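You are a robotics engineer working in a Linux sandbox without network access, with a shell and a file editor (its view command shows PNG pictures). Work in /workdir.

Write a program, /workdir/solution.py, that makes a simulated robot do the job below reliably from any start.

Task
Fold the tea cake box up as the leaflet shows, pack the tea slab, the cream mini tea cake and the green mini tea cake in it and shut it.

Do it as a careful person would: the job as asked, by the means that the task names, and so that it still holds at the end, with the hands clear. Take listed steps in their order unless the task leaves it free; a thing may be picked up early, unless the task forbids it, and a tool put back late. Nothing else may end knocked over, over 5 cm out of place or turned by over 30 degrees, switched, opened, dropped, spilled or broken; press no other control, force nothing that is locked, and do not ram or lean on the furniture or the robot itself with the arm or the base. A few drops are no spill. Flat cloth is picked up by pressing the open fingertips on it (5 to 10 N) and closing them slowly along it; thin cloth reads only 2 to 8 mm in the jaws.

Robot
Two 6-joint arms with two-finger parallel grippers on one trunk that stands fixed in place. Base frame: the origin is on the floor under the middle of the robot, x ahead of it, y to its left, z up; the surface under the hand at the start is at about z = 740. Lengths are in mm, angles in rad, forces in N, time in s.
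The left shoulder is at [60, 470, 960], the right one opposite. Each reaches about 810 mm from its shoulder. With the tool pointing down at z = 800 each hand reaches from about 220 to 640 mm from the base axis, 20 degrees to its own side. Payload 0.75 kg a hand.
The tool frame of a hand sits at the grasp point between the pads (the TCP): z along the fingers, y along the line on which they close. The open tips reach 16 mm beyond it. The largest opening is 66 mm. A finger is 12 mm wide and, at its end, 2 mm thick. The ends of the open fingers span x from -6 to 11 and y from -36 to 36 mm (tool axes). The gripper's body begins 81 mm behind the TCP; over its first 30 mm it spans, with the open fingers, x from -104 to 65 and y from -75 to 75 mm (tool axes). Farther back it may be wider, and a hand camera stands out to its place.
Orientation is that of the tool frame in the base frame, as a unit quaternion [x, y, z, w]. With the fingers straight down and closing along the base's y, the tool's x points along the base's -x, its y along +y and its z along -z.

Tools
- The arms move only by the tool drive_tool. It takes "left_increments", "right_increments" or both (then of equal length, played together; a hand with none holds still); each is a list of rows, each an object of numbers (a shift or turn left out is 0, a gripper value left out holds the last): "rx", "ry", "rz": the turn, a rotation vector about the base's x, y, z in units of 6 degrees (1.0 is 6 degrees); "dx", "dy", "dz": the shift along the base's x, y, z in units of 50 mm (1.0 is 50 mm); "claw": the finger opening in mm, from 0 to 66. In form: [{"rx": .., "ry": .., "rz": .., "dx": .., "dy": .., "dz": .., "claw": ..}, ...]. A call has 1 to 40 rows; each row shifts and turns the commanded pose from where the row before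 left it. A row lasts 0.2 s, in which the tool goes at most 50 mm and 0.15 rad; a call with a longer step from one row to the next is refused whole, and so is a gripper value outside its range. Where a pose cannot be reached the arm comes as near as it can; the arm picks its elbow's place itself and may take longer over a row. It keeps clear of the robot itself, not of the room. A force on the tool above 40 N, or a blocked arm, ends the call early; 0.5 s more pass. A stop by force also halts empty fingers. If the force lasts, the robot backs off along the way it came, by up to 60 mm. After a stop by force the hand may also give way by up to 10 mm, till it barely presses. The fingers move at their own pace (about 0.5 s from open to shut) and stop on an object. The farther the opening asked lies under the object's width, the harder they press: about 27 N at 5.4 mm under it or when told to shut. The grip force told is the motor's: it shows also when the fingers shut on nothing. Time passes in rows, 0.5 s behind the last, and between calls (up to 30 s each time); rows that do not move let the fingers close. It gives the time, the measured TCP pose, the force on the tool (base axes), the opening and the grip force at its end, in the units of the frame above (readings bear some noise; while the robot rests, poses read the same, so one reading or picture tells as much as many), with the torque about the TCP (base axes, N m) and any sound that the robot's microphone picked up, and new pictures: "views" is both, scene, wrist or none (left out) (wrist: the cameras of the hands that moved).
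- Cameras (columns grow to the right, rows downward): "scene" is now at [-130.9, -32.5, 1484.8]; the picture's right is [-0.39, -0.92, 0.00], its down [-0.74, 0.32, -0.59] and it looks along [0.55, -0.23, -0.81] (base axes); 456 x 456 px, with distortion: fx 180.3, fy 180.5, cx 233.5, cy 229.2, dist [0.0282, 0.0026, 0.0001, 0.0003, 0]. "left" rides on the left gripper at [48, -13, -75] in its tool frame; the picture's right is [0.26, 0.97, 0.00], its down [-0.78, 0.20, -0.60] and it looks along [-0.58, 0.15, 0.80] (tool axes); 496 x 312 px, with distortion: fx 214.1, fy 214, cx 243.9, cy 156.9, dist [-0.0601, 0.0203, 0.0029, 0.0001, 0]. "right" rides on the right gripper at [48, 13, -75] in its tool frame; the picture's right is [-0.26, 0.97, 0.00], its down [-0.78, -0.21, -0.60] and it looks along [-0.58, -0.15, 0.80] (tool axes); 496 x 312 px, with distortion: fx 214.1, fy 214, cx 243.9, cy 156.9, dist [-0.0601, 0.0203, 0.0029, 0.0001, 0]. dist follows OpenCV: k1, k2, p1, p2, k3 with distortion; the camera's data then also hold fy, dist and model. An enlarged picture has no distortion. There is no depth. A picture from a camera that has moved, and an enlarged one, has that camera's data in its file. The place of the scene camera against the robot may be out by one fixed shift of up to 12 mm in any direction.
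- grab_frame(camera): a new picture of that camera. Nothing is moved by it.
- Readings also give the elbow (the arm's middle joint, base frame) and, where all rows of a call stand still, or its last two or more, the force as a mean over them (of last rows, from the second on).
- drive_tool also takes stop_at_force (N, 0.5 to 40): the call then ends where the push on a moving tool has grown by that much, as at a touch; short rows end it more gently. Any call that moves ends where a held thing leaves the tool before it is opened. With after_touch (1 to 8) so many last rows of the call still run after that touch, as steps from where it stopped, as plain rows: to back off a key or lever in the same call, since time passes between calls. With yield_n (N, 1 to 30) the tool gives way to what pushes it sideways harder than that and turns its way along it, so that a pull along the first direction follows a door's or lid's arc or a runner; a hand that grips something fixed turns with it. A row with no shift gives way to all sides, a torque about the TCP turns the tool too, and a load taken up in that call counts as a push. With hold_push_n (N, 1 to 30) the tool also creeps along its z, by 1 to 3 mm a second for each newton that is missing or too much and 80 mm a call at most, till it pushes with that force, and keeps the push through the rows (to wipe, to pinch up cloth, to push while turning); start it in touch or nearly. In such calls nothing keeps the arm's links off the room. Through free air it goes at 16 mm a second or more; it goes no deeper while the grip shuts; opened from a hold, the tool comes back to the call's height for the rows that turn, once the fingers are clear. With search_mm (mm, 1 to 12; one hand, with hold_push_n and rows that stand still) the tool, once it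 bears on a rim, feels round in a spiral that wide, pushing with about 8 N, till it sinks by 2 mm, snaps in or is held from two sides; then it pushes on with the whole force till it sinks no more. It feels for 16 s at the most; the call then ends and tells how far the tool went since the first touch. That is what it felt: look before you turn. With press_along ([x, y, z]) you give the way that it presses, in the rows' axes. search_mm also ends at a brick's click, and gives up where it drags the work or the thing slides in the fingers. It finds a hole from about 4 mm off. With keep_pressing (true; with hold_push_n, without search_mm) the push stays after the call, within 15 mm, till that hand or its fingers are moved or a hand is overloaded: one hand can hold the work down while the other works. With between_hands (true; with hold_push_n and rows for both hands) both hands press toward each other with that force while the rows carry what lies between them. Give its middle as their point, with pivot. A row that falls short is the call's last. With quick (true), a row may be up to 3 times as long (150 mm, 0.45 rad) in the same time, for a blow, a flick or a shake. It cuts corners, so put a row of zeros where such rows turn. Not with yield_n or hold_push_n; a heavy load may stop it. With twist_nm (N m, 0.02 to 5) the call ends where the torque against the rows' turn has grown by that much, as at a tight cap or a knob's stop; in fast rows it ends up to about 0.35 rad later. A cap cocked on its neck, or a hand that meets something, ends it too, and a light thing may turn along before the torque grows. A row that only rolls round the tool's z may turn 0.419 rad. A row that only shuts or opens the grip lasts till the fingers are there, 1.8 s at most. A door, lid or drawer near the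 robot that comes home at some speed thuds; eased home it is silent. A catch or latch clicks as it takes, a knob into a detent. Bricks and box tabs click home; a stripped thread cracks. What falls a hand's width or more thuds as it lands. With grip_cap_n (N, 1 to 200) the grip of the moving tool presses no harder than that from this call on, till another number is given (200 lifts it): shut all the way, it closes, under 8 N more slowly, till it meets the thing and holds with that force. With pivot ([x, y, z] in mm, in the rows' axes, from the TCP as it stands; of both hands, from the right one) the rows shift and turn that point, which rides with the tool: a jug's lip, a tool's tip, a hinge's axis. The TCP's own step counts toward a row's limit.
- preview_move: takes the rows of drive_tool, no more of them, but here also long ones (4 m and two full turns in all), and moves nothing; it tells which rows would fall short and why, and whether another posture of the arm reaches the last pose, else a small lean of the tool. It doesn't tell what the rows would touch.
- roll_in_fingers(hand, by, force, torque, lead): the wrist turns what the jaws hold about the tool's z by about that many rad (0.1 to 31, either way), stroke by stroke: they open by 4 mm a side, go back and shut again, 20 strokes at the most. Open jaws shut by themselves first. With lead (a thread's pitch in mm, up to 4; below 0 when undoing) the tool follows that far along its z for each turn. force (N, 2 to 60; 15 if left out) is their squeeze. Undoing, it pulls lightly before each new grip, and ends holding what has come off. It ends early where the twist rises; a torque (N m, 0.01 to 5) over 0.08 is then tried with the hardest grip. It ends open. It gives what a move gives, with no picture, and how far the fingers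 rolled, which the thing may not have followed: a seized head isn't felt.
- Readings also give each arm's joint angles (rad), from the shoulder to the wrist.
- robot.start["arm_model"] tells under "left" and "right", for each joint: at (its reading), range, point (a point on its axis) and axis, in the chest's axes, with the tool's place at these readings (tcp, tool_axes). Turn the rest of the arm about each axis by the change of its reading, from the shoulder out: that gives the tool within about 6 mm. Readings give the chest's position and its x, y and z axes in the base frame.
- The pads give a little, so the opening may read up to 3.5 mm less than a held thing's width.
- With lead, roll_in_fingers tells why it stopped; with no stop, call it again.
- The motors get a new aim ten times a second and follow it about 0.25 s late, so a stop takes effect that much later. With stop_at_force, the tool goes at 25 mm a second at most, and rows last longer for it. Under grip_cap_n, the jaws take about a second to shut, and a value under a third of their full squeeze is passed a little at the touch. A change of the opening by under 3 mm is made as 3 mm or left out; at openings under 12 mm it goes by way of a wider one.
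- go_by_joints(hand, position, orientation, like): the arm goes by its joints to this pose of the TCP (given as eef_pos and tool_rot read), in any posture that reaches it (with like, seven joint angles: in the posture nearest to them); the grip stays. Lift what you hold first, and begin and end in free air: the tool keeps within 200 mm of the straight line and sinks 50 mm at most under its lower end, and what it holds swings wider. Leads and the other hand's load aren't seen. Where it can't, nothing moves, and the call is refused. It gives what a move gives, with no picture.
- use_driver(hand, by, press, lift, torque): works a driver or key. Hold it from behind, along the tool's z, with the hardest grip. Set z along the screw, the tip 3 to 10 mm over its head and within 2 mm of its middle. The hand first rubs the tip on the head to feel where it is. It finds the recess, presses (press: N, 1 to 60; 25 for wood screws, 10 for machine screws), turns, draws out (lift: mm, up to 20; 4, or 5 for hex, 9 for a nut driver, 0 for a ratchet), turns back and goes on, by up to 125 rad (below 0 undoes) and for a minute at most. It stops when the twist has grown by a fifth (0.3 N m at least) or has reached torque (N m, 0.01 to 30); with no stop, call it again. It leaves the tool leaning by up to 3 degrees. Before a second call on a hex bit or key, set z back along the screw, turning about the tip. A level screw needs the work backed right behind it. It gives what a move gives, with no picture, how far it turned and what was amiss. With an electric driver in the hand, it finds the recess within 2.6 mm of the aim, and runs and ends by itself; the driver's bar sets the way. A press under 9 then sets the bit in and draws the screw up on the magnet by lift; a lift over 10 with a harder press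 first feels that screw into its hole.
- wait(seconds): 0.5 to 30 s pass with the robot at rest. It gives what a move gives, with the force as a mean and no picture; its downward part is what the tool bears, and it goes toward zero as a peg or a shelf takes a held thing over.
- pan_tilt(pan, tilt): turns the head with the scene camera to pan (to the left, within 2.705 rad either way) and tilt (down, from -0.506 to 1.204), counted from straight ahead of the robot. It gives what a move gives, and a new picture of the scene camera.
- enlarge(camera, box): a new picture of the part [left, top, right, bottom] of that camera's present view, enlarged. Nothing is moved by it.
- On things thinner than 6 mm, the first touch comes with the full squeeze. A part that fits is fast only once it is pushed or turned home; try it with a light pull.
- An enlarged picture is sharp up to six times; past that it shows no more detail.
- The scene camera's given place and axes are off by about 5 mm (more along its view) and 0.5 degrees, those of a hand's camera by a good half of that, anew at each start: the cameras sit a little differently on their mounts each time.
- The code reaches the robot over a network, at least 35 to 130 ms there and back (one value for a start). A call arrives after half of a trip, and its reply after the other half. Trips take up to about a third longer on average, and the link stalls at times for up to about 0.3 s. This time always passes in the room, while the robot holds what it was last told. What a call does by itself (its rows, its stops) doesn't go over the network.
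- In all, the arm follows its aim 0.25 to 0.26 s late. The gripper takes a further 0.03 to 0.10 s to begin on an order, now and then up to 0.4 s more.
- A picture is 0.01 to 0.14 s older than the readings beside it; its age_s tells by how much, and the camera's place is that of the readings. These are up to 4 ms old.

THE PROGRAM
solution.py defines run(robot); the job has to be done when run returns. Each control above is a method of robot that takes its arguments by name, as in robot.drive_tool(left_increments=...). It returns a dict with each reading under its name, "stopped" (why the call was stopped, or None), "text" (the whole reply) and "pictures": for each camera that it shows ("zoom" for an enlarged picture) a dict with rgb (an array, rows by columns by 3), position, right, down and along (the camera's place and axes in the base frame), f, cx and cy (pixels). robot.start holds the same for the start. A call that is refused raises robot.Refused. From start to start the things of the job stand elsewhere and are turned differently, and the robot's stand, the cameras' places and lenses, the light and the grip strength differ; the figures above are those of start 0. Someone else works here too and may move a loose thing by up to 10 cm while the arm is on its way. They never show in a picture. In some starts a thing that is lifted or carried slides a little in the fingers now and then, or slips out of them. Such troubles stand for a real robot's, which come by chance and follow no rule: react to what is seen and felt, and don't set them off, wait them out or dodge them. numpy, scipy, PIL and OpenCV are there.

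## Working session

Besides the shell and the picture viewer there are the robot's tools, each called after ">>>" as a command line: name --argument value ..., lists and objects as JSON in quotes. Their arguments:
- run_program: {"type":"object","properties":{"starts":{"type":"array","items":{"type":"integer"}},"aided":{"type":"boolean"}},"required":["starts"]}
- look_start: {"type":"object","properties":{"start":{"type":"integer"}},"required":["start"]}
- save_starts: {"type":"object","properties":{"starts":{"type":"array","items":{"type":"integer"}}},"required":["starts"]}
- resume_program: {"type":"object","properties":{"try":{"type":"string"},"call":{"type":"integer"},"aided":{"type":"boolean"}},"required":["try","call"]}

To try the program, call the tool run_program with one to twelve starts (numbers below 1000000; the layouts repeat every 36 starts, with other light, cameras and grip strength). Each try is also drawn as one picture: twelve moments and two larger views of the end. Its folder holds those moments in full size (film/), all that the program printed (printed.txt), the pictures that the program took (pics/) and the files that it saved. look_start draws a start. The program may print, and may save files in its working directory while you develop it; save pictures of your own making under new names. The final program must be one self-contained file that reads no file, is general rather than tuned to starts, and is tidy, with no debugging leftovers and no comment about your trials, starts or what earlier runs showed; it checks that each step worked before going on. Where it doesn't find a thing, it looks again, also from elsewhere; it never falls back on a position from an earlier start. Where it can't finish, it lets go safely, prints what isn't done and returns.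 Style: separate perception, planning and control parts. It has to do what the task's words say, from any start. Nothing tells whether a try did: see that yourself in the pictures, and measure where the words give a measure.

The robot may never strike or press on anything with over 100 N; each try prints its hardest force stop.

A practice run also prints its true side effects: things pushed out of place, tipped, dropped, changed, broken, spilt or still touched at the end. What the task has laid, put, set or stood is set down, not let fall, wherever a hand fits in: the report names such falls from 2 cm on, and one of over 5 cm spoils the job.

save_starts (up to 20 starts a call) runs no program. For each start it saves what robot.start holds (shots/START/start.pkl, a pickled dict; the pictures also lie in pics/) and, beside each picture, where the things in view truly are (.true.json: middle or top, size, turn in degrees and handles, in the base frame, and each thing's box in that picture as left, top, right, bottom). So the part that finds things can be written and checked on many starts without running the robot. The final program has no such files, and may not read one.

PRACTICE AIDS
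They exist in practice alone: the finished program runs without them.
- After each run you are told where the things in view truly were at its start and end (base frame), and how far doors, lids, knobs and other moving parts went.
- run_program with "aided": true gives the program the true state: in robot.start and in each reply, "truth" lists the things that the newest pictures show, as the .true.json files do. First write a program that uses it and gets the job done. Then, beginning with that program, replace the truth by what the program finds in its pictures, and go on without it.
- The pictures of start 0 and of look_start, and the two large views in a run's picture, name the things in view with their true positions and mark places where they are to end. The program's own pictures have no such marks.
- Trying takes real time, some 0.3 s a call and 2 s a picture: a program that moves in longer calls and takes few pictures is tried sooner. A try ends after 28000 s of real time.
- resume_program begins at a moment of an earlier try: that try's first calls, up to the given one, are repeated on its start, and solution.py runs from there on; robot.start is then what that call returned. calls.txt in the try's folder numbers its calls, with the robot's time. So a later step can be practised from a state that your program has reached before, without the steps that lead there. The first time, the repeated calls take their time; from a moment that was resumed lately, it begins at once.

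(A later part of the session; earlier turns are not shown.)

```bash
cd /workdir; ls; wc -l src/*.py; ls runs | tail -30
```

```text
dev
pics
runs
shots
solution.py
src
start0
  298 src/a_geometry.py
  434 src/b_perception.py
  271 src/c_planning.py
  196 src/d_control.py
  524 src/d_moves.py
  313 src/e_job.py
 2036 total
051_start8
052_start1
053_start1
053_start5
053_start8
054_start5
055_start5
056_start1
056_start5
056_start8
057_start1
058_start5
059_start8
060_start1
061_start5
062_start8
063_start1
064_start5
065_start5
066_start8
067_start0
067_start10
067_start11
067_start2
067_start3
067_start4
067_start44
067_start6
067_start7
067_start9
```

```bash
cd /workdir; cat src/e_job.py
```

```text
# ---------------------------------------------------------------------------------------------------------------------
# The job
# ---------------------------------------------------------------------------------------------------------------------

def apart(pose, other):
    """How far apart two poses of a thing are, with a degree counted as 2 mm."""
    return np.linalg.norm(pose[:2] - other[:2]) + 2 * abs(wrapped(pose[2] - other[2], 180))


class Job:
    """The steps of the job. Each one is tried until a look with the hands clear shows that it is done."""

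    TRIES = 5

    def __init__(self, robot):
        self.belief = Belief()
        self.eyes, self.moves, self.bench = Eyes(robot, self.belief), Moves(robot, self.belief), None
        self.teas = [Tea(name) for name in ('tea slab', 'cream cake', 'green cake')]

    def steps(self):
        ears = [Ear(f'{end} {side} ear') for end in ENDS for side in ('back', 'front')]
        return [('find the things', self.prepare),
                *((f'fold the {end} side wall', self.fold, CREASES[end + ' side']) for end in ENDS),
                *((f'fold the {ear.panel} in', self.fold_ear, ear) for ear in ears),
                ('bend the inner wall up', self.fold, BEGUN_CREASE),
                ('crease the inner wall', self.fold, CREASES['inner wall']),
                ('roll the front wall over the ears', self.build_front),
                *((f'fold the {panel}', self.fold, CREASES[panel]) for panel in ('far wing', 'near wing', 'flap')),
                *((f'pack the {tea.name}', self.pack, tea) for tea in self.teas),
                ('raise the back wall', self.raise_back),
                ('shut the lid', self.shut)]

    @property
    def box(self):
        return self.belief.box()

    def achieve(self, action, done, *details):
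        """Repeat an action, with the number of the try, until `done` says that it has worked."""
        reason = 'it did not hold'
        for attempt in range(self.TRIES):
            try:
                action(attempt, *details)
                self.moves.lift_clear()
            except Trouble as trouble:
                reason = trouble
                self.moves.withdraw()
            if done():
                return
        raise Trouble(reason)

    def look(self, *panels, states=({},)):
        """Park the hands, find the box again in one of these states, and measure the folds of these panels."""
        close_ups = [self.eyes.wrist(hand) for hand in self.moves.hands if panels and hand.aim()[0][2] < TABLE + 200]
        self.moves.park()
        if not self.eyes.track_box(panels, close_ups, states):
            self.eyes.find_box(panels, close_ups, states)
        for tea in self.teas:
            if tea.packed_in:
                tea.pose, tea.packed_in = self.box.carried(tea.pose, tea.packed_in), self.box
        return self.box.folds

    def confirm(self, hand):
        """With the hands poised, make sure that the box still lies where they were sent."""
        self.moves.go()
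        before = self.belief['pose']
        if not (self.eyes.track_box() or self.eyes.sight_box(hand)) or apart(before, self.belief['pose']) > 15:
            raise Trouble('the box has moved')

    def pin(self, hand, holder, spot, force=Moves.HOLD):
        """Hold the blank down with one hand, and see from the other one where it now lies."""
        self.confirm(hand)
        self.moves.hold(holder, spot, force)
        self.moves.go()
        self.belief.loosen('pose', (1.5, 1.5, 0.5))
        if not self.eyes.sight_box(hand):
            self.confirm(hand)

    def prepare(self):
        self.moves.park()
        self.eyes.find_box()
        for hand in self.moves.hands:
            self.calibrate(hand)
        self.eyes.find_tea(*self.teas)
        self.bench = Bench(self.eyes.survey().not_table(self.box, self.teas), self.belief['right'])

    def calibrate(self, hand):
        """Look at the flat blank from many sides, to learn where the hand truly is."""
        for _ in range(self.TRIES):
            before, sighted = copy.deepcopy(self.belief), 0
            for point, rot in calibration_views(hand.side, self.box):
                hand.swing(point, rot, 66)
                hand.shift(NONE, rows=2)
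                self.moves.go()
                sighted += self.eyes.sight_box(hand, tries=8)
            self.look()
            if sighted > 3 and apart(before['pose'], self.belief['pose']) < 25:
                return
            self.belief.adopt(before)
            self.eyes.find_box()
        raise Trouble(f'the {hand.name} camera does not make out the box')

    def station(self, work):
        """Slide the box to where there is room for a piece of work."""
        for drags in range(8):
            goal = self.bench.station(work, self.box, slack=max(1, drags / 3))
            if goal is None:
                return
            if not drags:
                self.clear_lane()
            spots = self.bench.drag_spots(self.box, goal)
            hands = [hand for hand in self.moves.hands if hand.name in spots]
            for hand in hands:
                self.moves.poise_to_hold(hand, *spots[hand.name])
            self.confirm(hands[0])
            for hand in hands:
                self.moves.hold(hand, spots[hand.name][0], 8)
            self.moves.go()
            self.moves.drag(hands, goal if len(hands) > 1 else vec(*goal[:2], self.box.pose[2]))
            self.belief.guess('pose', goal)
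            self.look()
        raise Trouble('the box cannot be brought within reach')

    def others(self, tea):
        return [other for other in self.teas if other is not tea]

    def clear_lane(self):
        """Set aside any tea that the blank would run into."""
        loose = [tea for tea in self.teas if not tea.packed_in]
        self.eyes.refind_tea(*loose)
        for tea in sorted(loose, key=lambda tea: tea.pose[1]):
            def done():
                self.look()
                self.eyes.refind_tea(tea)
                return not self.bench.in_the_way(tea)

            if self.bench.in_the_way(tea):
                self.achieve(self.set_aside, done, tea)

    def fold(self, crease):
        panels = [crease.panel] + [name for name in NAMES if PANELS[name][0] == crease.panel and 'ear' in name]
        if crease.panel == 'inner wall':
            panels = ['front wall', 'inner wall', 'far side', 'near side']
        self.achieve(self.try_fold, lambda: self.look(*panels)[crease.panel] >= crease.least, crease)

    def try_fold(self, _, crease):
        moves = self.moves
        hand, holder = moves.pair(crease.hand)
        self.station(crease.panel)
        moves.poise(hand, crease.tip, crease.start, crease.rot, crease.opening)
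        if crease is BEGUN_CREASE:
            moves.poise(holder, HEEL, crease.held_at, BEGUN_HOLD, 0, height=90)
        else:
            moves.poise_to_hold(holder, crease.held_at)
        self.pin(hand, holder, crease.held_at)
        if self.box.folds[crease.panel] < 7 or not crease.over:
            hinge = moves.pry(hand, holder, crease)
        else:
            hinge = moves.touch_down(hand, crease)
        if crease.over:
            moves.push_over(hand, holder, crease, hinge)
        self.belief.guess(crease.panel, crease.springs_to, 5)
        if crease.panel == 'inner wall':
            self.belief.guess('wall top', crease.springs_to / 9 - 1, 2)

    def fold_ear(self, ear):
        self.achieve(self.try_ear, lambda: self.look(ear.wall, ear.panel, ear.wall)[ear.panel] >= 87, ear)

    def try_ear(self, _, ear):
        moves = self.moves
        hand, holder = moves.pair(ear.hand)
        self.station(ear.station)
        moves.poise(hand, ear.tip, ear.sweep(-80), ear.rot, 66)
        moves.poise_to_hold(holder, ear.held_at)
        self.pin(hand, holder, ear.held_at, 12)
        if self.box.folds[ear.panel] < 60:
            moves.swing_ear(hand, ear)
        moves.pinch_ear(hand, ear)
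        self.belief.guess(ear.panel, 94, 5)
        if ear.front:
            moves.nudge_wall(hand, ear)

    def build_front(self):
        self.achieve(self.try_front, lambda: self.look('front wall', 'far side', 'near side')['front wall'] > 83)
        self.belief.expect(LATCHED, 1.5)

    def try_front(self, _):
        moves, x, spot = self.moves, 58, (-4, -36)
        self.station('inner wall')
        start = self.box.folds['front wall']
        moves.poise(moves.left, TIP, (x, 123), attitude(0), 66, height=110)
        moves.poise_to_hold(moves.right, spot, 32)
        self.pin(moves.left, moves.right, spot, 21)
        for end in ENDS:
            if self.box.folds[end + ' side'] < 83:
                moves.nudge_wall(moves.left, Ear(end + ' front ear'))
        if start < 30:
            moves.lift_front_wall(x)
        try:
            if start < 30:
                moves.crease_front_wall(x)
            else:
                moves.push_front_wall(x, start - 9, 33, 60, back=60)
            moves.stand_front_wall(x, start if start >= 30 else UNLATCHED['front wall'])
            moves.roll_inner_wall(x)
            moves.pinch_front(x)
            self.belief.expect(LATCHED, 1.5)
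            self.belief.loosen('pose', (3, 3, 1.5))
            self.eyes.sight_box(moves.right)
            moves.latch()
        except Trouble:
            self.belief.expect(UNLATCHED, 6)
            raise

    def set_aside(self, _, tea):
        transfer = self.bench.transfer(tea, self.box, self.others(tea), into_box=False)
        if transfer is None:
            raise Trouble(f'the hand has no way to the {tea.name}')
        self.carry(tea, transfer)

    def is_packed(self, tea):
        self.eyes.refind_tea(tea)
        tea.packed_in = self.box if self.bench.inside(tea, self.box) else None
        return bool(tea.packed_in)

    def pack(self, tea):
        self.achieve(self.try_pack, lambda: self.look() and self.is_packed(tea), tea)

    def try_pack(self, attempt, tea):
        self.station('inside')
        self.eyes.refind_tea(tea)
        transfer = self.bench.transfer(tea, self.box, self.others(tea), into_box=True)
        if transfer:
            self.carry(tea, transfer, self.box)
        else:
            self.set_aside(attempt, tea)

    def carry(self, tea, transfer, box=None):
        """Move a piece of tea, into the `box` if one is given, looking closely before both the grip and the release."""
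        moves, hand, planned, spot = self.moves, self.moves.right, tea.pose, transfer.spot
        moves.poise_over(tea, transfer.take)
        moves.over(tea.pose, transfer.take, 35)
        moves.go()
        if not self.eyes.track_tea(tea, self.eyes.wrist(hand)) or apart(planned, tea.pose) > 30:
            raise Trouble(f'the {tea.name} has moved')
        moves.take(tea, turnd(Z, 0 if tea.round else tea.pose[2] - planned[2]) @ transfer.take, transfer.height)
        moves.over(spot, transfer.put, transfer.height, pace=20)
        moves.go()
        if not moves.holds(tea):
            raise Trouble(f'the {tea.name} slipped out of the fingers')
        if box:
            self.confirm(hand)
            self.eyes.sight_box(hand)
            spot = self.box.carried(spot, box)
        held = hand.where()[0] - GRIP_HEIGHT * Z
        tea.pose = vec(*held[:2], spot[2], held[2])
        self.eyes.track_tea(tea, self.eyes.wrist(hand), (4, 4, 4, 2))
        moves.set_down(tea, spot, vec(*tea.pose[:2], tea.pose[3]) - held, box.along(0, 8, 0) if box else NONE)

    def raise_back(self):
        for tea in self.teas:
            if not self.is_packed(tea):
                self.pack(tea)
        self.achieve(self.try_back, lambda: self.look(states=LID_STATES)['back wall'] > 35)

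    def try_back(self, _):
        moves = self.moves
        self.station('lid')
        start = self.box.folds['back wall']
        moves.poise_to_hold(moves.left, FLOOR_GAP, 18)
        moves.poise(moves.right, TIP, (0, -280), attitude(0, 90, 28), 34)
        self.pin(moves.right, moves.left, FLOOR_GAP)
        if start < 18:
            moves.lift_lid()
        moves.raise_lid(27 if start < 18 else start - 5)

    def shut(self):
        def done():
            folds = self.look(states=LID_STATES)
            return folds['back wall'] > 80 and folds['back wall'] + folds['lid'] > 174

        self.achieve(self.try_shut, done)

    def try_shut(self, attempt):
        moves = self.moves
        if self.box.folds['back wall'] < 35:
            return self.try_back(attempt)
        self.station('lid')
        moves.poise(moves.left, TIP, (0, 100), attitude(0, -90, 50), 0, height=100)
        moves.poise(moves.right, TIP, (0, -270), attitude(0, 90, 40), 0, height=130)
        self.confirm(moves.left)
        for hand in moves.hands:
            self.eyes.sight_box(hand)
        back, lid = self.box.folds['back wall'], self.box.folds['lid']
        moves.tip_lid(back, lid)
        if lid < 74:
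            moves.tuck_flap()
        return moves.press_lid()


def run(robot):
    job = Job(robot)
    steps = job.steps()
    for number, (_, step, *details) in enumerate(steps):
        try:
            step(*details)
        except Trouble as trouble:
            job.moves.withdraw()
            with contextlib.suppress(Trouble):
                job.moves.park()
            print(f'Stopped, because {trouble}. Not done:', '; '.join(what for what, *_ in steps[number:]))
            return
    print('The box is folded, packed and shut.')
```

```bash
cd /workdir; cat src/d_moves.py
```

```text
class Moves:
    """What the hands do with the box and the tea."""

    HOLD = 18  # the push that pins the blank down
    FULL_GRIP = 200

    def __init__(self, robot, belief):
        self.belief, self.driver = belief, Driver(robot, belief)
        self.left, self.right = self.hands = self.driver.hands
        self.pins = {}  # the hands that hold the box down, and where
        self.load = None  # the tea in the right hand: where it lay, how it was taken and how high it is carried
        self.lid_radius = None  # how far from its crease the right hand touches the lid

    @property
    def box(self):
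        return self.belief.box()

    def pair(self, name):
        """The hand of this name, and the other one."""
        return self.hands[::SIDES[name]]

    def go(self, **options):
        self.driver.go(**options)

    def grip(self, hand, force):
        self.go()
        hand.jaws(0, rows=8 if force < 8 else 6)
        hand.gripping = True
        self.go(grip_cap_n=force)

    def rise(self, hand, height):
        """Stop pushing and go straight up, as far as the arm can."""
        if hand.force.any():
            hand.push(NONE, rows=2)
        point, rot = hand.aim()
        for goal in np.arange(TABLE + height, point[2], -10):
            if hand.room(vec(*point[:2], goal), rot) > 0.025:
                return hand.line(vec(*point[:2], goal), pace=20)
        return None

    def lift_clear(self):
        """Raise the hands; one that pins the box goes last, so that the other cannot carry it along."""
        for hand in self.hands:
            if hand not in self.pins:
                self.rise(hand, 110)
        self.go()
        for hand in self.pins:
            self.rise(hand, 110)
        self.pins = {}
        self.go()

    def park(self, *hands):
        """Take the hands out of the way and out of the scene camera's view."""
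        for hand in hands or self.hands:
            self.rise(hand, 110)
            hand.tip, home = TIP, vec(330, 400 * hand.side, 990)
            if np.linalg.norm(hand.aim()[0] - home) > 20:
                hand.swing(home, from_own_side(hand.side, 10))
        self.go()
        if self.driver.unsure and not hands:
            self.driver.zero()

    def let_go(self):
        """Give up the move in hand: stop pushing, pin the box again, and open the jaws if they may be on something."""
        self.driver.forget()
        for hand in self.hands:
            hand.push(NONE)
        for hand, spot in self.pins.items():
            if np.linalg.norm(hand.aim()[0] - self.box.at(*spot, CARD)) > 30:
                self.poise_to_hold(hand, spot, 32)
                self.hold(hand, spot, 0)
            hand.push(-10 * Z)
        self.go()
        if self.load and self.holds(self.load[0]):
            tea, pose, rot, height = self.load
            self.rise(self.right, height + GRIP_HEIGHT)
            self.over(pose, rot, height)
            self.set_down(tea, pose)
        for hand in self.hands:
            if hand.opening > 1.5 or hand.gripping:
                hand.jaws(66)
        self.load = None
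        self.go()

    def withdraw(self):
        """Let go and lift the hands, even if there is more trouble on the way."""
        for _ in range(3):
            with contextlib.suppress(Trouble):
                self.let_go()
                self.lift_clear()
                return

    def poise(self, hand, tip, point, rot, opening, height=80):
        """Bring a point of the fingers over a place on the box."""
        box = self.box
        self.rise(hand, 70)
        hand.tip = tip
        hand.swing(box.at(*point[:2], height), box.rot @ rot, opening)

    def poise_to_hold(self, hand, spot, lean=28):
        self.poise(hand, HEEL, spot, self.box.rot.T @ from_own_side(hand.side, lean), 0)

    def hold(self, hand, spot, force=HOLD):
        """Come down on the flat card from above and pin it to the table."""
        box, self.pins[hand] = self.box, spot
        hand.line(box.at(*spot, max(15, hand.aim()[0][2] - TABLE)))
        hand.line(box.at(*spot, 15))
        hand.line(box.at(*spot, CARD), pace=4)
        hand.push(-force * Z)

    def drag(self, hands, goal, pace=12):
        """Slide the box over the table under the fingertips that press on it."""
        box, way = self.box, goal - self.box.pose
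        grips = [box.local(hand.aim()[0]) for hand in hands]
        count = 2 + int((np.linalg.norm(way[:2]) + 3 * abs(way[2])) / pace)
        for t in np.arange(1, count + 1) / count:
            x, y, yaw = box.pose + way * t
            for hand, grip in zip(hands, grips):
                point = vec(x, y, TABLE) + turnd(Z, yaw) @ grip
                hand.to(point, force=-8 * Z + 3.5 * unit(point - hand.aim()[0]))
        for hand in hands:
            hand.push(-8 * Z, rows=2)
        self.pins = {}
        self.go()

    def touch_down(self, hand, crease):
        """Set the biting fingertip on the table beyond a panel's edge. Gives the crease's place at the height felt."""
        start = self.box.at(*crease.start)
        self.rise(hand, 15)
        hand.line(vec(*start[:2], hand.aim()[0][2]))
        hand.line(start + 12 * Z)
        hand.line(start - 2.5 * Z, pace=3)
        hand.push(-4 * Z, rows=2)
        self.go()
        return vec(*self.box.at(*crease.hinge)[:2], hand.where()[0][2])

    def bite(self, hand, holder, crease, hinge, force, glide=1.5, seat=0.0):
        """Slide the fingertip against the panel's edge. It bears on the table with `glide` on its way,
        and then with `seat`, so that it bites at the foot. Tells how far beyond the edge it has stopped."""
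        way = self.box.along(*crease.way)
        hand.line(hinge + (crease.length + 8) * way, force=-(glide + 0.5) * Z)
        hand.line(hinge + (crease.length - 1) * way, force=-3 * way - glide * Z, rows=4)
        hand.push(-3 * way - seat * Z, rows=2)
        hand.line(hinge + crease.length * way, force=-force * way - seat * Z, rows=3)
        holder.push(-self.HOLD * Z + force / 2 * way, rows=9)
        self.go()
        return (hand.where()[0] - hinge) @ way - crease.length

    def pry(self, hand, holder, crease):
        """Lift a flat panel by the friction on its edge, so that it keeps a gap that a fingertip can enter.
        Gives the crease's place as felt at the edge."""
        way, length = self.box.along(*crease.way), crease.length
        for glide in (2.3, 4, 6):
            hinge = self.touch_down(hand, crease)
            beyond = self.bite(hand, holder, crease, hinge, crease.bite, glide, seat=6)
            if beyond > -12:
                break
            holder.push(-self.HOLD * Z)
        else:
            raise Trouble('the fingertip does not catch the edge')
        hinge = hinge + np.clip(beyond, -4, 4) * way
        hand.push(-crease.bite * way - 2 * Z, rows=1)
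        for angle in (0, *range(2, 15, 3), *range(17, crease.up + 18, 4)):
            lift = crease.lift * np.interp(angle, [0, 10, 30], [0, 0.62, 0.95])
            bite = crease.bite * np.interp(angle, [29, 49], [1, 0.55])
            hand.to(hinge + length * ray(way, angle), force=lift * ray(way, angle + 90) - bite * ray(way, 0.85 * angle))
            if angle > min(crease.up - 8, 28):
                self.go()
                edge = hand.where()[0] - hinge
                if np.hypot(edge @ way, edge[2]) < length - 9:
                    raise Trouble('the fingertip slipped off the edge')
                if edge @ ray(way, crease.up + 90) > 0:
                    break
        holder.push(-self.HOLD * Z, rows=2)
        hand.line(hinge + (length + 3) * ray(way, crease.up - 8), force=NONE, rows=2)
        hand.line(hinge + (length + 10) * ray(way, crease.up / 2), rows=2)
        hand.line(hinge + (length + 8) * way, pace=3)
        return hinge

    def push_over(self, hand, holder, crease, hinge):
        """Push a panel far over, since the card springs back about half of the way."""
        way = self.box.along(*crease.way)

        def under(angle):
            radius = crease.length - np.interp(angle, [25, 60, 100, 150], [0, 12, 12, 9])
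            return hinge + radius * ray(way, angle) + np.interp(angle, [90, 180], [0, 4]) * Z

        self.bite(hand, holder, crease, hinge, crease.chock)
        for angle in (2, 5, 9, 14, 20, 26, 33, *np.linspace(40, crease.over, (crease.over - 30) // 10)):
            push = (crease.lift * np.interp(angle, [0, 15, 30, 90], [0, 0.6, 0.9, 0.6]) * ray(way, angle + 90)
                    - np.interp(angle, crease.fade, [crease.chock, 0]) * ray(way, angle))
            hand.to(under(angle), force=push)
            holder.push(-np.interp(angle, [120, 160], [self.HOLD, 13]) * Z - (push @ way) / 2 * way, rows=1)
        hand.push(crease.press * ray(way, crease.over + 90), rows=4)
        self.go()
        holder.push(-self.HOLD * Z, rows=2)
        hand.push(NONE, rows=2)
        for angle in np.arange(crease.over, crease.springs_to - 30, -15):
            hand.to(under(angle))
        hand.line(hinge + (crease.length * cosd(crease.springs_to - 30) + 12) * way + 95 * Z)
        self.go()

    def swing_ear(self, hand, ear):
        box = self.box
        hand.tip = ear.tip
        hand.line(box.at(*ear.sweep(-80)[:2], 70), box.rot @ ear.rot, claw=66)
        hand.line(box.at(*ear.sweep(-80)))
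        for angle in (*range(-65, 51, 12), *range(60, 161, 10)):
            hand.to(box.at(*ear.sweep(angle)), force=-1.5 * (angle > 0) * box.along(*ear.signs * vec(cosd(angle), sind(angle), 0)))
        for angle in (145, 130, 115):
            hand.to(box.at(*ear.sweep(angle)), force=NONE)
        hand.shift(45 * Z)
        self.go()

    def pinch_ear(self, hand, ear):
        """Fold an ear flat against its side wall, so that it stays square."""
        box = self.box

        def jaws_at(angle, outer, up=0):
            point, opening = ear.squeeze(angle, outer)
            hand.line(box.at(*point) + up * Z, box.rot @ ear.rot, claw=opening)

        hand.tip = TIP
        jaws_at(55, 132, up=48)
        jaws_at(55, 132)
        for angle in (65, 80, 95, 110, 120, 130, 140, 150, 160):
            jaws_at(angle, np.interp(angle, [90, 130, 160], [117.5, 109.5, 102.5]))
        hand.line(box.at(*ear.signs * vec(94, 21, 26)), claw=0, rows=6)
        self.go(grip_cap_n=10)
        for angle in (160, 145, 130, 115, 100, 85, 75):
            jaws_at(angle, 120)
        hand.shift(48 * Z)
        self.go()

    def nudge_wall(self, hand, ear):
        """Push a side wall upright again after its ears have drawn it outward."""
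        box, sign = self.box, ear.signs[0]
        self.rise(hand, 74)
        hand.tip = ear.tip
        hand.line(box.at(sign * 127, 15, 74), box.rot @ ear.rot, claw=66)
        hand.line(box.at(sign * 127, 15, 32))
        hand.line(box.at(sign * 97.5, 15, 32), pace=6, force=box.along(-sign, 0, 0))
        hand.line(box.at(sign * 117, 15, 36), force=NONE)
        hand.shift(40 * Z)
        self.go()
        self.belief.guess(ear.wall, 84, 2)

    def lift_front_wall(self, x):
        """Pull the flat front wall up by the standing inner wall, so that it keeps a gap for a fingertip."""
        box, hand = self.box, self.left
        hand.tip = TIP
        hand.line(box.at(x, 123, 75), box.rot @ attitude(0), claw=45)
        hand.line(box.at(x, 123, 32))
        self.grip(hand, self.FULL_GRIP)
        for angle in range(5, 46, 5):
            hand.to(box.at(x, 64.5 + 57 * cosd(angle), 31.4 + 57 * sind(angle)), force=5 * Z)
        hand.line(box.at(x, 114, 54), force=NONE)
        hand.jaws(66, rows=3)
        self.go()

    def straddle(self, x, outer, inner, **how):
        """Put the left fingertips at two places (y, z) across the front wall."""
        box, span = self.box, outer - inner
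        self.left.tip = TIP
        self.left.line(box.at(x, *(outer + inner) / 2), box.rot @ attitude(0, -90, np.degrees(np.arctan2(-span[1], span[0]))),
                       claw=min(66, np.linalg.norm(span)), **how)

    def push_front_wall(self, x, angle, radius, lean, opening=66, force=0.0, back=0.0):
        """Put the left hand's outer finger under the front wall, or `back` from there along the fingers."""
        outer = FRONT_HINGE + radius * vec(cosd(angle), sind(angle)) + 3 * vec(sind(angle), -cosd(angle))
        outer += back * vec(sind(lean), cosd(lean))
        self.straddle(x, outer, outer + opening * vec(-cosd(lean), sind(lean)),
                      force=force * self.box.along(0, -sind(angle), cosd(angle)))

    def crease_front_wall(self, x):
        """Push the front wall upright by its top and let it spring back; the inner finger comes over the inner wall."""
        self.straddle(x, vec(144, 40), vec(79, 51))
        self.push_front_wall(x, 6, 70, 30, 42)
        for angle in np.linspace(8, 88, 10):
            lean, opening = np.interp(angle, [10, 40, 90], [30, 36, 48]), np.interp(angle, [15, 30, 45, 55], [42, 46, 58, 66])
            self.push_front_wall(x, angle, np.interp(angle, [10, 50], [50, 44]), lean, opening, force=3 * (angle > 8))
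        self.go()
        for angle, lean in ((75, 51), (62, 54), (50, 57), (38, 60)):
            self.push_front_wall(x, angle, 44, lean)

    def stand_front_wall(self, x, start):
        """Push the creased front wall upright from the fold `start`, low enough that the finger need not slide later."""
        for angle in np.linspace(start - 9, 85, 7):
            self.push_front_wall(x, angle, 33, np.interp(angle, [50, 85], [60, 53]), force=np.interp(angle, [50, 85], [0, 5]))
        self.go()

    def roll_inner_wall(self, x):
        """Press the inner wall down over the ears. The front wall gives way a little until the inner wall slopes down;
        if it came in instead, it would drag the ears inward, where they prop the inner wall up."""
        hand = self.left

        def wall_at(angle):
            fold = np.interp(angle, [90, 103, 120, 145], [88, 85, 84, 89])
            return vec(cosd(fold), sind(fold))

        def jaws_at(angle, outward, down):
            wall, way = wall_at(angle), vec(-sind(angle), cosd(angle))
            outer = FRONT_HINGE + np.interp(angle, [110, 145, 180], [33, 23.5, 16]) * wall + vec(3.2, 0)
            inner = FRONT_HINGE + 55.5 * wall - vec(1, 0) + 42 * way + 2.4 * vec(way[1], -way[0])
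            self.straddle(x, outer, inner, force=self.box.along(0, outward, -down), rows=2)

        def reached(aim):
            self.go()
            point, rot = hand.where()
            y, z = self.box.local(point - rot[:, 1] * hand.opening / 2)[1:] - FRONT_HINGE - 55.5 * wall_at(aim)
            return np.degrees(np.arctan2(-y, z)) % 360

        self.driver.clicks = 0
        for aim in (55, 70, 90):
            jaws_at(aim, -4.5, 3 * (aim > 80))
        angle, outward, down = reached(aim), -1, 5
        while angle < 155:
            if down > 16:
                raise Trouble('the inner wall does not go down')
            aim = min(178, angle + 13)
            jaws_at(aim, outward, down)
            before, angle = angle, reached(aim)
            outward = np.clip(outward + 0.2 * hand.lag() @ self.box.along(0, 1, 0), -3, 4)
            down += 2 * (angle < before + 4)

    def pinch_front(self, x):
        """Squeeze the foot of the inner wall against the front wall, and poise the other hand over their top."""
        box, left, right = self.box, self.left, self.right
        left.line(box.at(x, 66, 15), box.rot @ attitude(0), pace=3, force=-2 * Z, claw=16)
        left.line(box.at(x, 66, 11), pace=2)
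        self.grip(left, self.FULL_GRIP)
        self.rise(right, 72)
        right.line(box.at(*RIDGE, 72), box.rot @ attitude(-85, 65, 15))
        self.go()

    def latch(self):
        """The right hand presses the wall's top down while the left one lets the tabs slide over their slots."""
        box, left, right = self.box, self.left, self.right
        right.line(box.at(*RIDGE, 62))
        self.driver.settle(right)
        right.line(box.at(*RIDGE, 54.5), force=-27 * Z, rows=6)
        self.go()
        for _ in range(5):
            if right.lag()[2] > 10:
                raise Trouble('the fingertip slipped off the front wall')
            left.jaws(15, rows=5)
            self.go()
            if self.driver.clicks > 1:
                right.push(NONE)
                left.shift(NONE, force=NONE, claw=50, rows=4)
                return self.go()
            self.grip(left, self.FULL_GRIP)
        raise Trouble('the tabs do not click into their slots')

    def over(self, pose, rot, height, **how):
        """Bring the right hand's pads to `height` above where they would hold a piece of tea at this pose."""
        self.right.line(vec(*pose[:2], pose[3] + GRIP_HEIGHT + height), rot, **how)

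    def poise_over(self, tea, rot):
        self.right.tip = PADS
        self.right.swing(vec(*tea.pose[:2], TABLE + GRIP_HEIGHT + 75), rot, 66)
        self.go()

    def holds(self, tea):
        return tea.width - 9 < self.right.opening < tea.width + 5

    def take(self, tea, rot, height):
        """Pick a piece of tea up with a grip that leaves no dent."""
        self.over(tea.pose, rot, 24)
        self.driver.settle(self.right)
        self.over(tea.pose, rot, 14 * abs(rot[2, 1]), pace=8)
        self.grip(self.right, 12)
        self.load = tea, tea.pose, rot, height
        if not self.holds(tea):
            raise Trouble('the fingers missed it')
        self.over(tea.pose, rot, height, pace=12)

    def set_down(self, tea, spot, offset=NONE, slide=NONE):
        """Lower what the right hand holds onto a spot, coming in `slide` beside it, and let go.
        `offset` is how far it lies off the middle of the pads."""
        hand, point = self.right, vec(*spot[:2], spot[3] + GRIP_HEIGHT) - offset
        hand.line(vec(*(point + slide)[:2], hand.aim()[0][2]))
        self.driver.settle(hand)
        hand.line(point + slide + 5 * Z, pace=10)
        hand.line(point + 3 * Z, pace=3)
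        hand.line(point - Z, rows=2)
        hand.jaws(tea.width + 7)
        hand.shift(75 * Z, pace=10)
        self.go()
        tea.pose, tea.level, self.load = spot, spot[3], None

    def across(self, y, z):
        return self.box.at(0, y, z)

    def lift_lid(self):
        """Pull the lid and the back wall up by the flap, so that they keep a gap for the fingers."""
        hand = self.right

        def pose(angle):
            lean = max(28 - angle, -13)
            place = BACK_HINGE + 174 * rearward(angle) + 17 * rearward(90 - lean)
            return self.across(*place), self.box.rot @ attitude(0, 90, lean)

        point, rot = pose(0)
        hand.line(point - 70 * rot[:, 2], rot, claw=34)
        hand.line(point)
        self.grip(hand, 15)
        for angle in (*range(3, 73, 3), *range(67, 31, -5)):
            hand.to(*pose(angle))
        hand.jaws(50)
        hand.shift(40 * Z)
        self.go()

    def raise_lid(self, start):
        """Crease the back wall: push it upright by the lid's underside, from the fold `start`, and let it spring back."""
        hand, box = self.right, self.box

        def pose(angle, radius=150):
            lean = np.interp(angle, [55, 90], [62, 36])
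            gap = 2 + 25 * np.tan(np.radians(max(0, 113 - lean - angle)))
            place = BACK_HINGE + radius * rearward(angle) + gap * rearward(angle - 90)
            return self.across(*place), box.rot @ attitude(0, 90, lean)

        hand.line(self.across(-285, 180), box.rot @ attitude(0, 90, 15), claw=0)
        hand.line(*pose(start, 200))
        hand.line(*pose(start))
        for angle in np.linspace(start + 3, 90, 13):
            hand.to(*pose(angle), force=1.5 * box.along(0, *rearward(angle + 90)))
        self.go()
        for angle in range(83, 39, -7):
            hand.to(*pose(angle), force=NONE)
        hand.line(*pose(41, 215))
        self.go()

    def lid_pose(self, back, lid):
        """The right hand's pose and opening with its upper finger on the lid. That finger sticks where it is put;
        the hand turns about it so that, late in the fold, the lower one backs the back wall."""
        upper, opening = on_lid(back, lid, self.lid_radius), np.interp(lid, [10, 35], [0, 66])
        lean = np.degrees(np.arccos(np.clip((upper[0] + 69) / 66, cosd(40), 1)))
        lean = np.clip(118 - back - lid, lean, 66)
        middle = upper - opening / 2 * vec(cosd(lean), sind(lean))
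        return self.across(*middle), self.box.rot @ attitude(0, 90, lean), opening

    def push_lid(self, back, lid, forward, down):
        point, rot, opening = self.lid_pose(back, lid)
        self.right.to(point, rot, self.box.along(0, forward, -down), opening)

    def finger_on_lid(self):
        """Where (y, z) the right hand's upper fingertip is, counted from the lid's crease."""
        self.go()
        point, rot = self.right.where()
        return self.box.local(point + rot[:, 1] * self.right.opening / 2)[1:] - LID_HINGE

    def feel_lid(self):
        """The lid's fold, as the height of the finger on it tells; the rest shows how far the box has slid."""
        y, z = self.finger_on_lid()
        lid = np.degrees(np.arccos(np.clip((z - 1.8) / self.lid_radius, -1, 1)))
        self.belief.slide(self.box.along(0, y + LID_HINGE[0] - on_lid(90, lid, self.lid_radius)[0], 0))
        return lid

    def tip_lid(self, back, lid):
        """Push the lid on from these folds until its flap hangs over the front wall. The left hand stops the box."""
        left, right = self.left, self.right
        self.lid_radius, last = 56, max(60, lid)
        point, rot, opening = self.lid_pose(back - 10, lid)
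        left.line(self.across(80, 40))
        left.line(self.across(69, 40), pace=3)
        right.line(point - 100 * rot[:, 2], rot, claw=opening)
        right.line(point)
        self.go()
        rises = [(angle, lid, np.interp(angle, [50, 90], [0, 2.5])) for angle in np.linspace(back - 6, 90, 12)]
        tips = [(90, angle, np.interp(angle, [5, 30, 60], [2.5, 4, 4.5])) for angle in np.arange(last, lid, -3.5)[::-1]]
        for back, lid, force in rises + tips:
            forward, up = force * rearward(back + lid + 90)
            self.push_lid(back, lid, forward, 0.4 * force - up)
            left.push(self.box.along(0, -forward - 0.5, -0.4 * force), rows=1)
        self.go()
        self.belief.slide(self.box.along(0, self.box.local(left.where()[0])[1] - 69, 0))
        self.lid_radius = np.linalg.norm(self.finger_on_lid())
        if self.feel_lid() < 47 or abs(self.lid_radius - 56) > 14:
            raise Trouble('the lid jams')
        for _ in range(3):
            self.push_lid(90, last, 1, 5.5)
        left.push(NONE)
        left.line(self.across(90, 50))

    def tuck_flap(self):
        """The left hand turns the flap in behind the front wall while the right one lowers the lid."""
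        left, box = self.left, self.box
        left.line(self.across(98, 105))
        lid = min(self.feel_lid(), 62)
        left.line(self.across(*on_flap(lid, 40)))
        for flap in (*range(48, 81, 8), *range(85, 110, 4)):
            force = np.interp(flap, [55, 109], [0, 4.5])
            left.to(self.across(*on_flap(lid, flap)), force=force * box.along(0, *rearward(240 + flap)))
            self.push_lid(90, 60, 1 + force, 5.5)
        self.feel_lid()
        for lid in range(62, 73, 2):
            self.push_lid(90, lid, 5, 5.5)
            left.to(self.across(*on_flap(lid, 109)))
        for down in (6, 8, 10, 12):
            for lid in (74, 76, 78) if down == 6 else (78, 78):
                self.push_lid(90, lid, 4.5, down)
                left.to(self.across(53.5, 60), force=box.along(0, -4.5, -1))
            if self.feel_lid() > 73:
                break
        else:
            raise Trouble('the flap does not go in')
        for share in (0.66, 0.33, 0):
            self.push_lid(90, 78, 1 + 3.5 * share, down)
            left.to(self.across(61.5 - 8 * share, 61), force=box.along(0, -4.5 * share, 0))
        left.shift(box.along(0, 25, 8), pace=8)

    def press_lid(self):
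        """Press the lid home; the flap's spring against the front wall keeps it there."""
        for lid in np.linspace(max(78, self.feel_lid()), 90, 6):
            self.push_lid(90, lid, 0.5, 7)
        self.right.push(-12 * Z)
        self.go()
        self.right.push(NONE, rows=2)
        self.right.shift(self.box.along(0, -3, 8), pace=2)
        self.right.shift(self.box.along(0, -10, 50))
        self.go()
```

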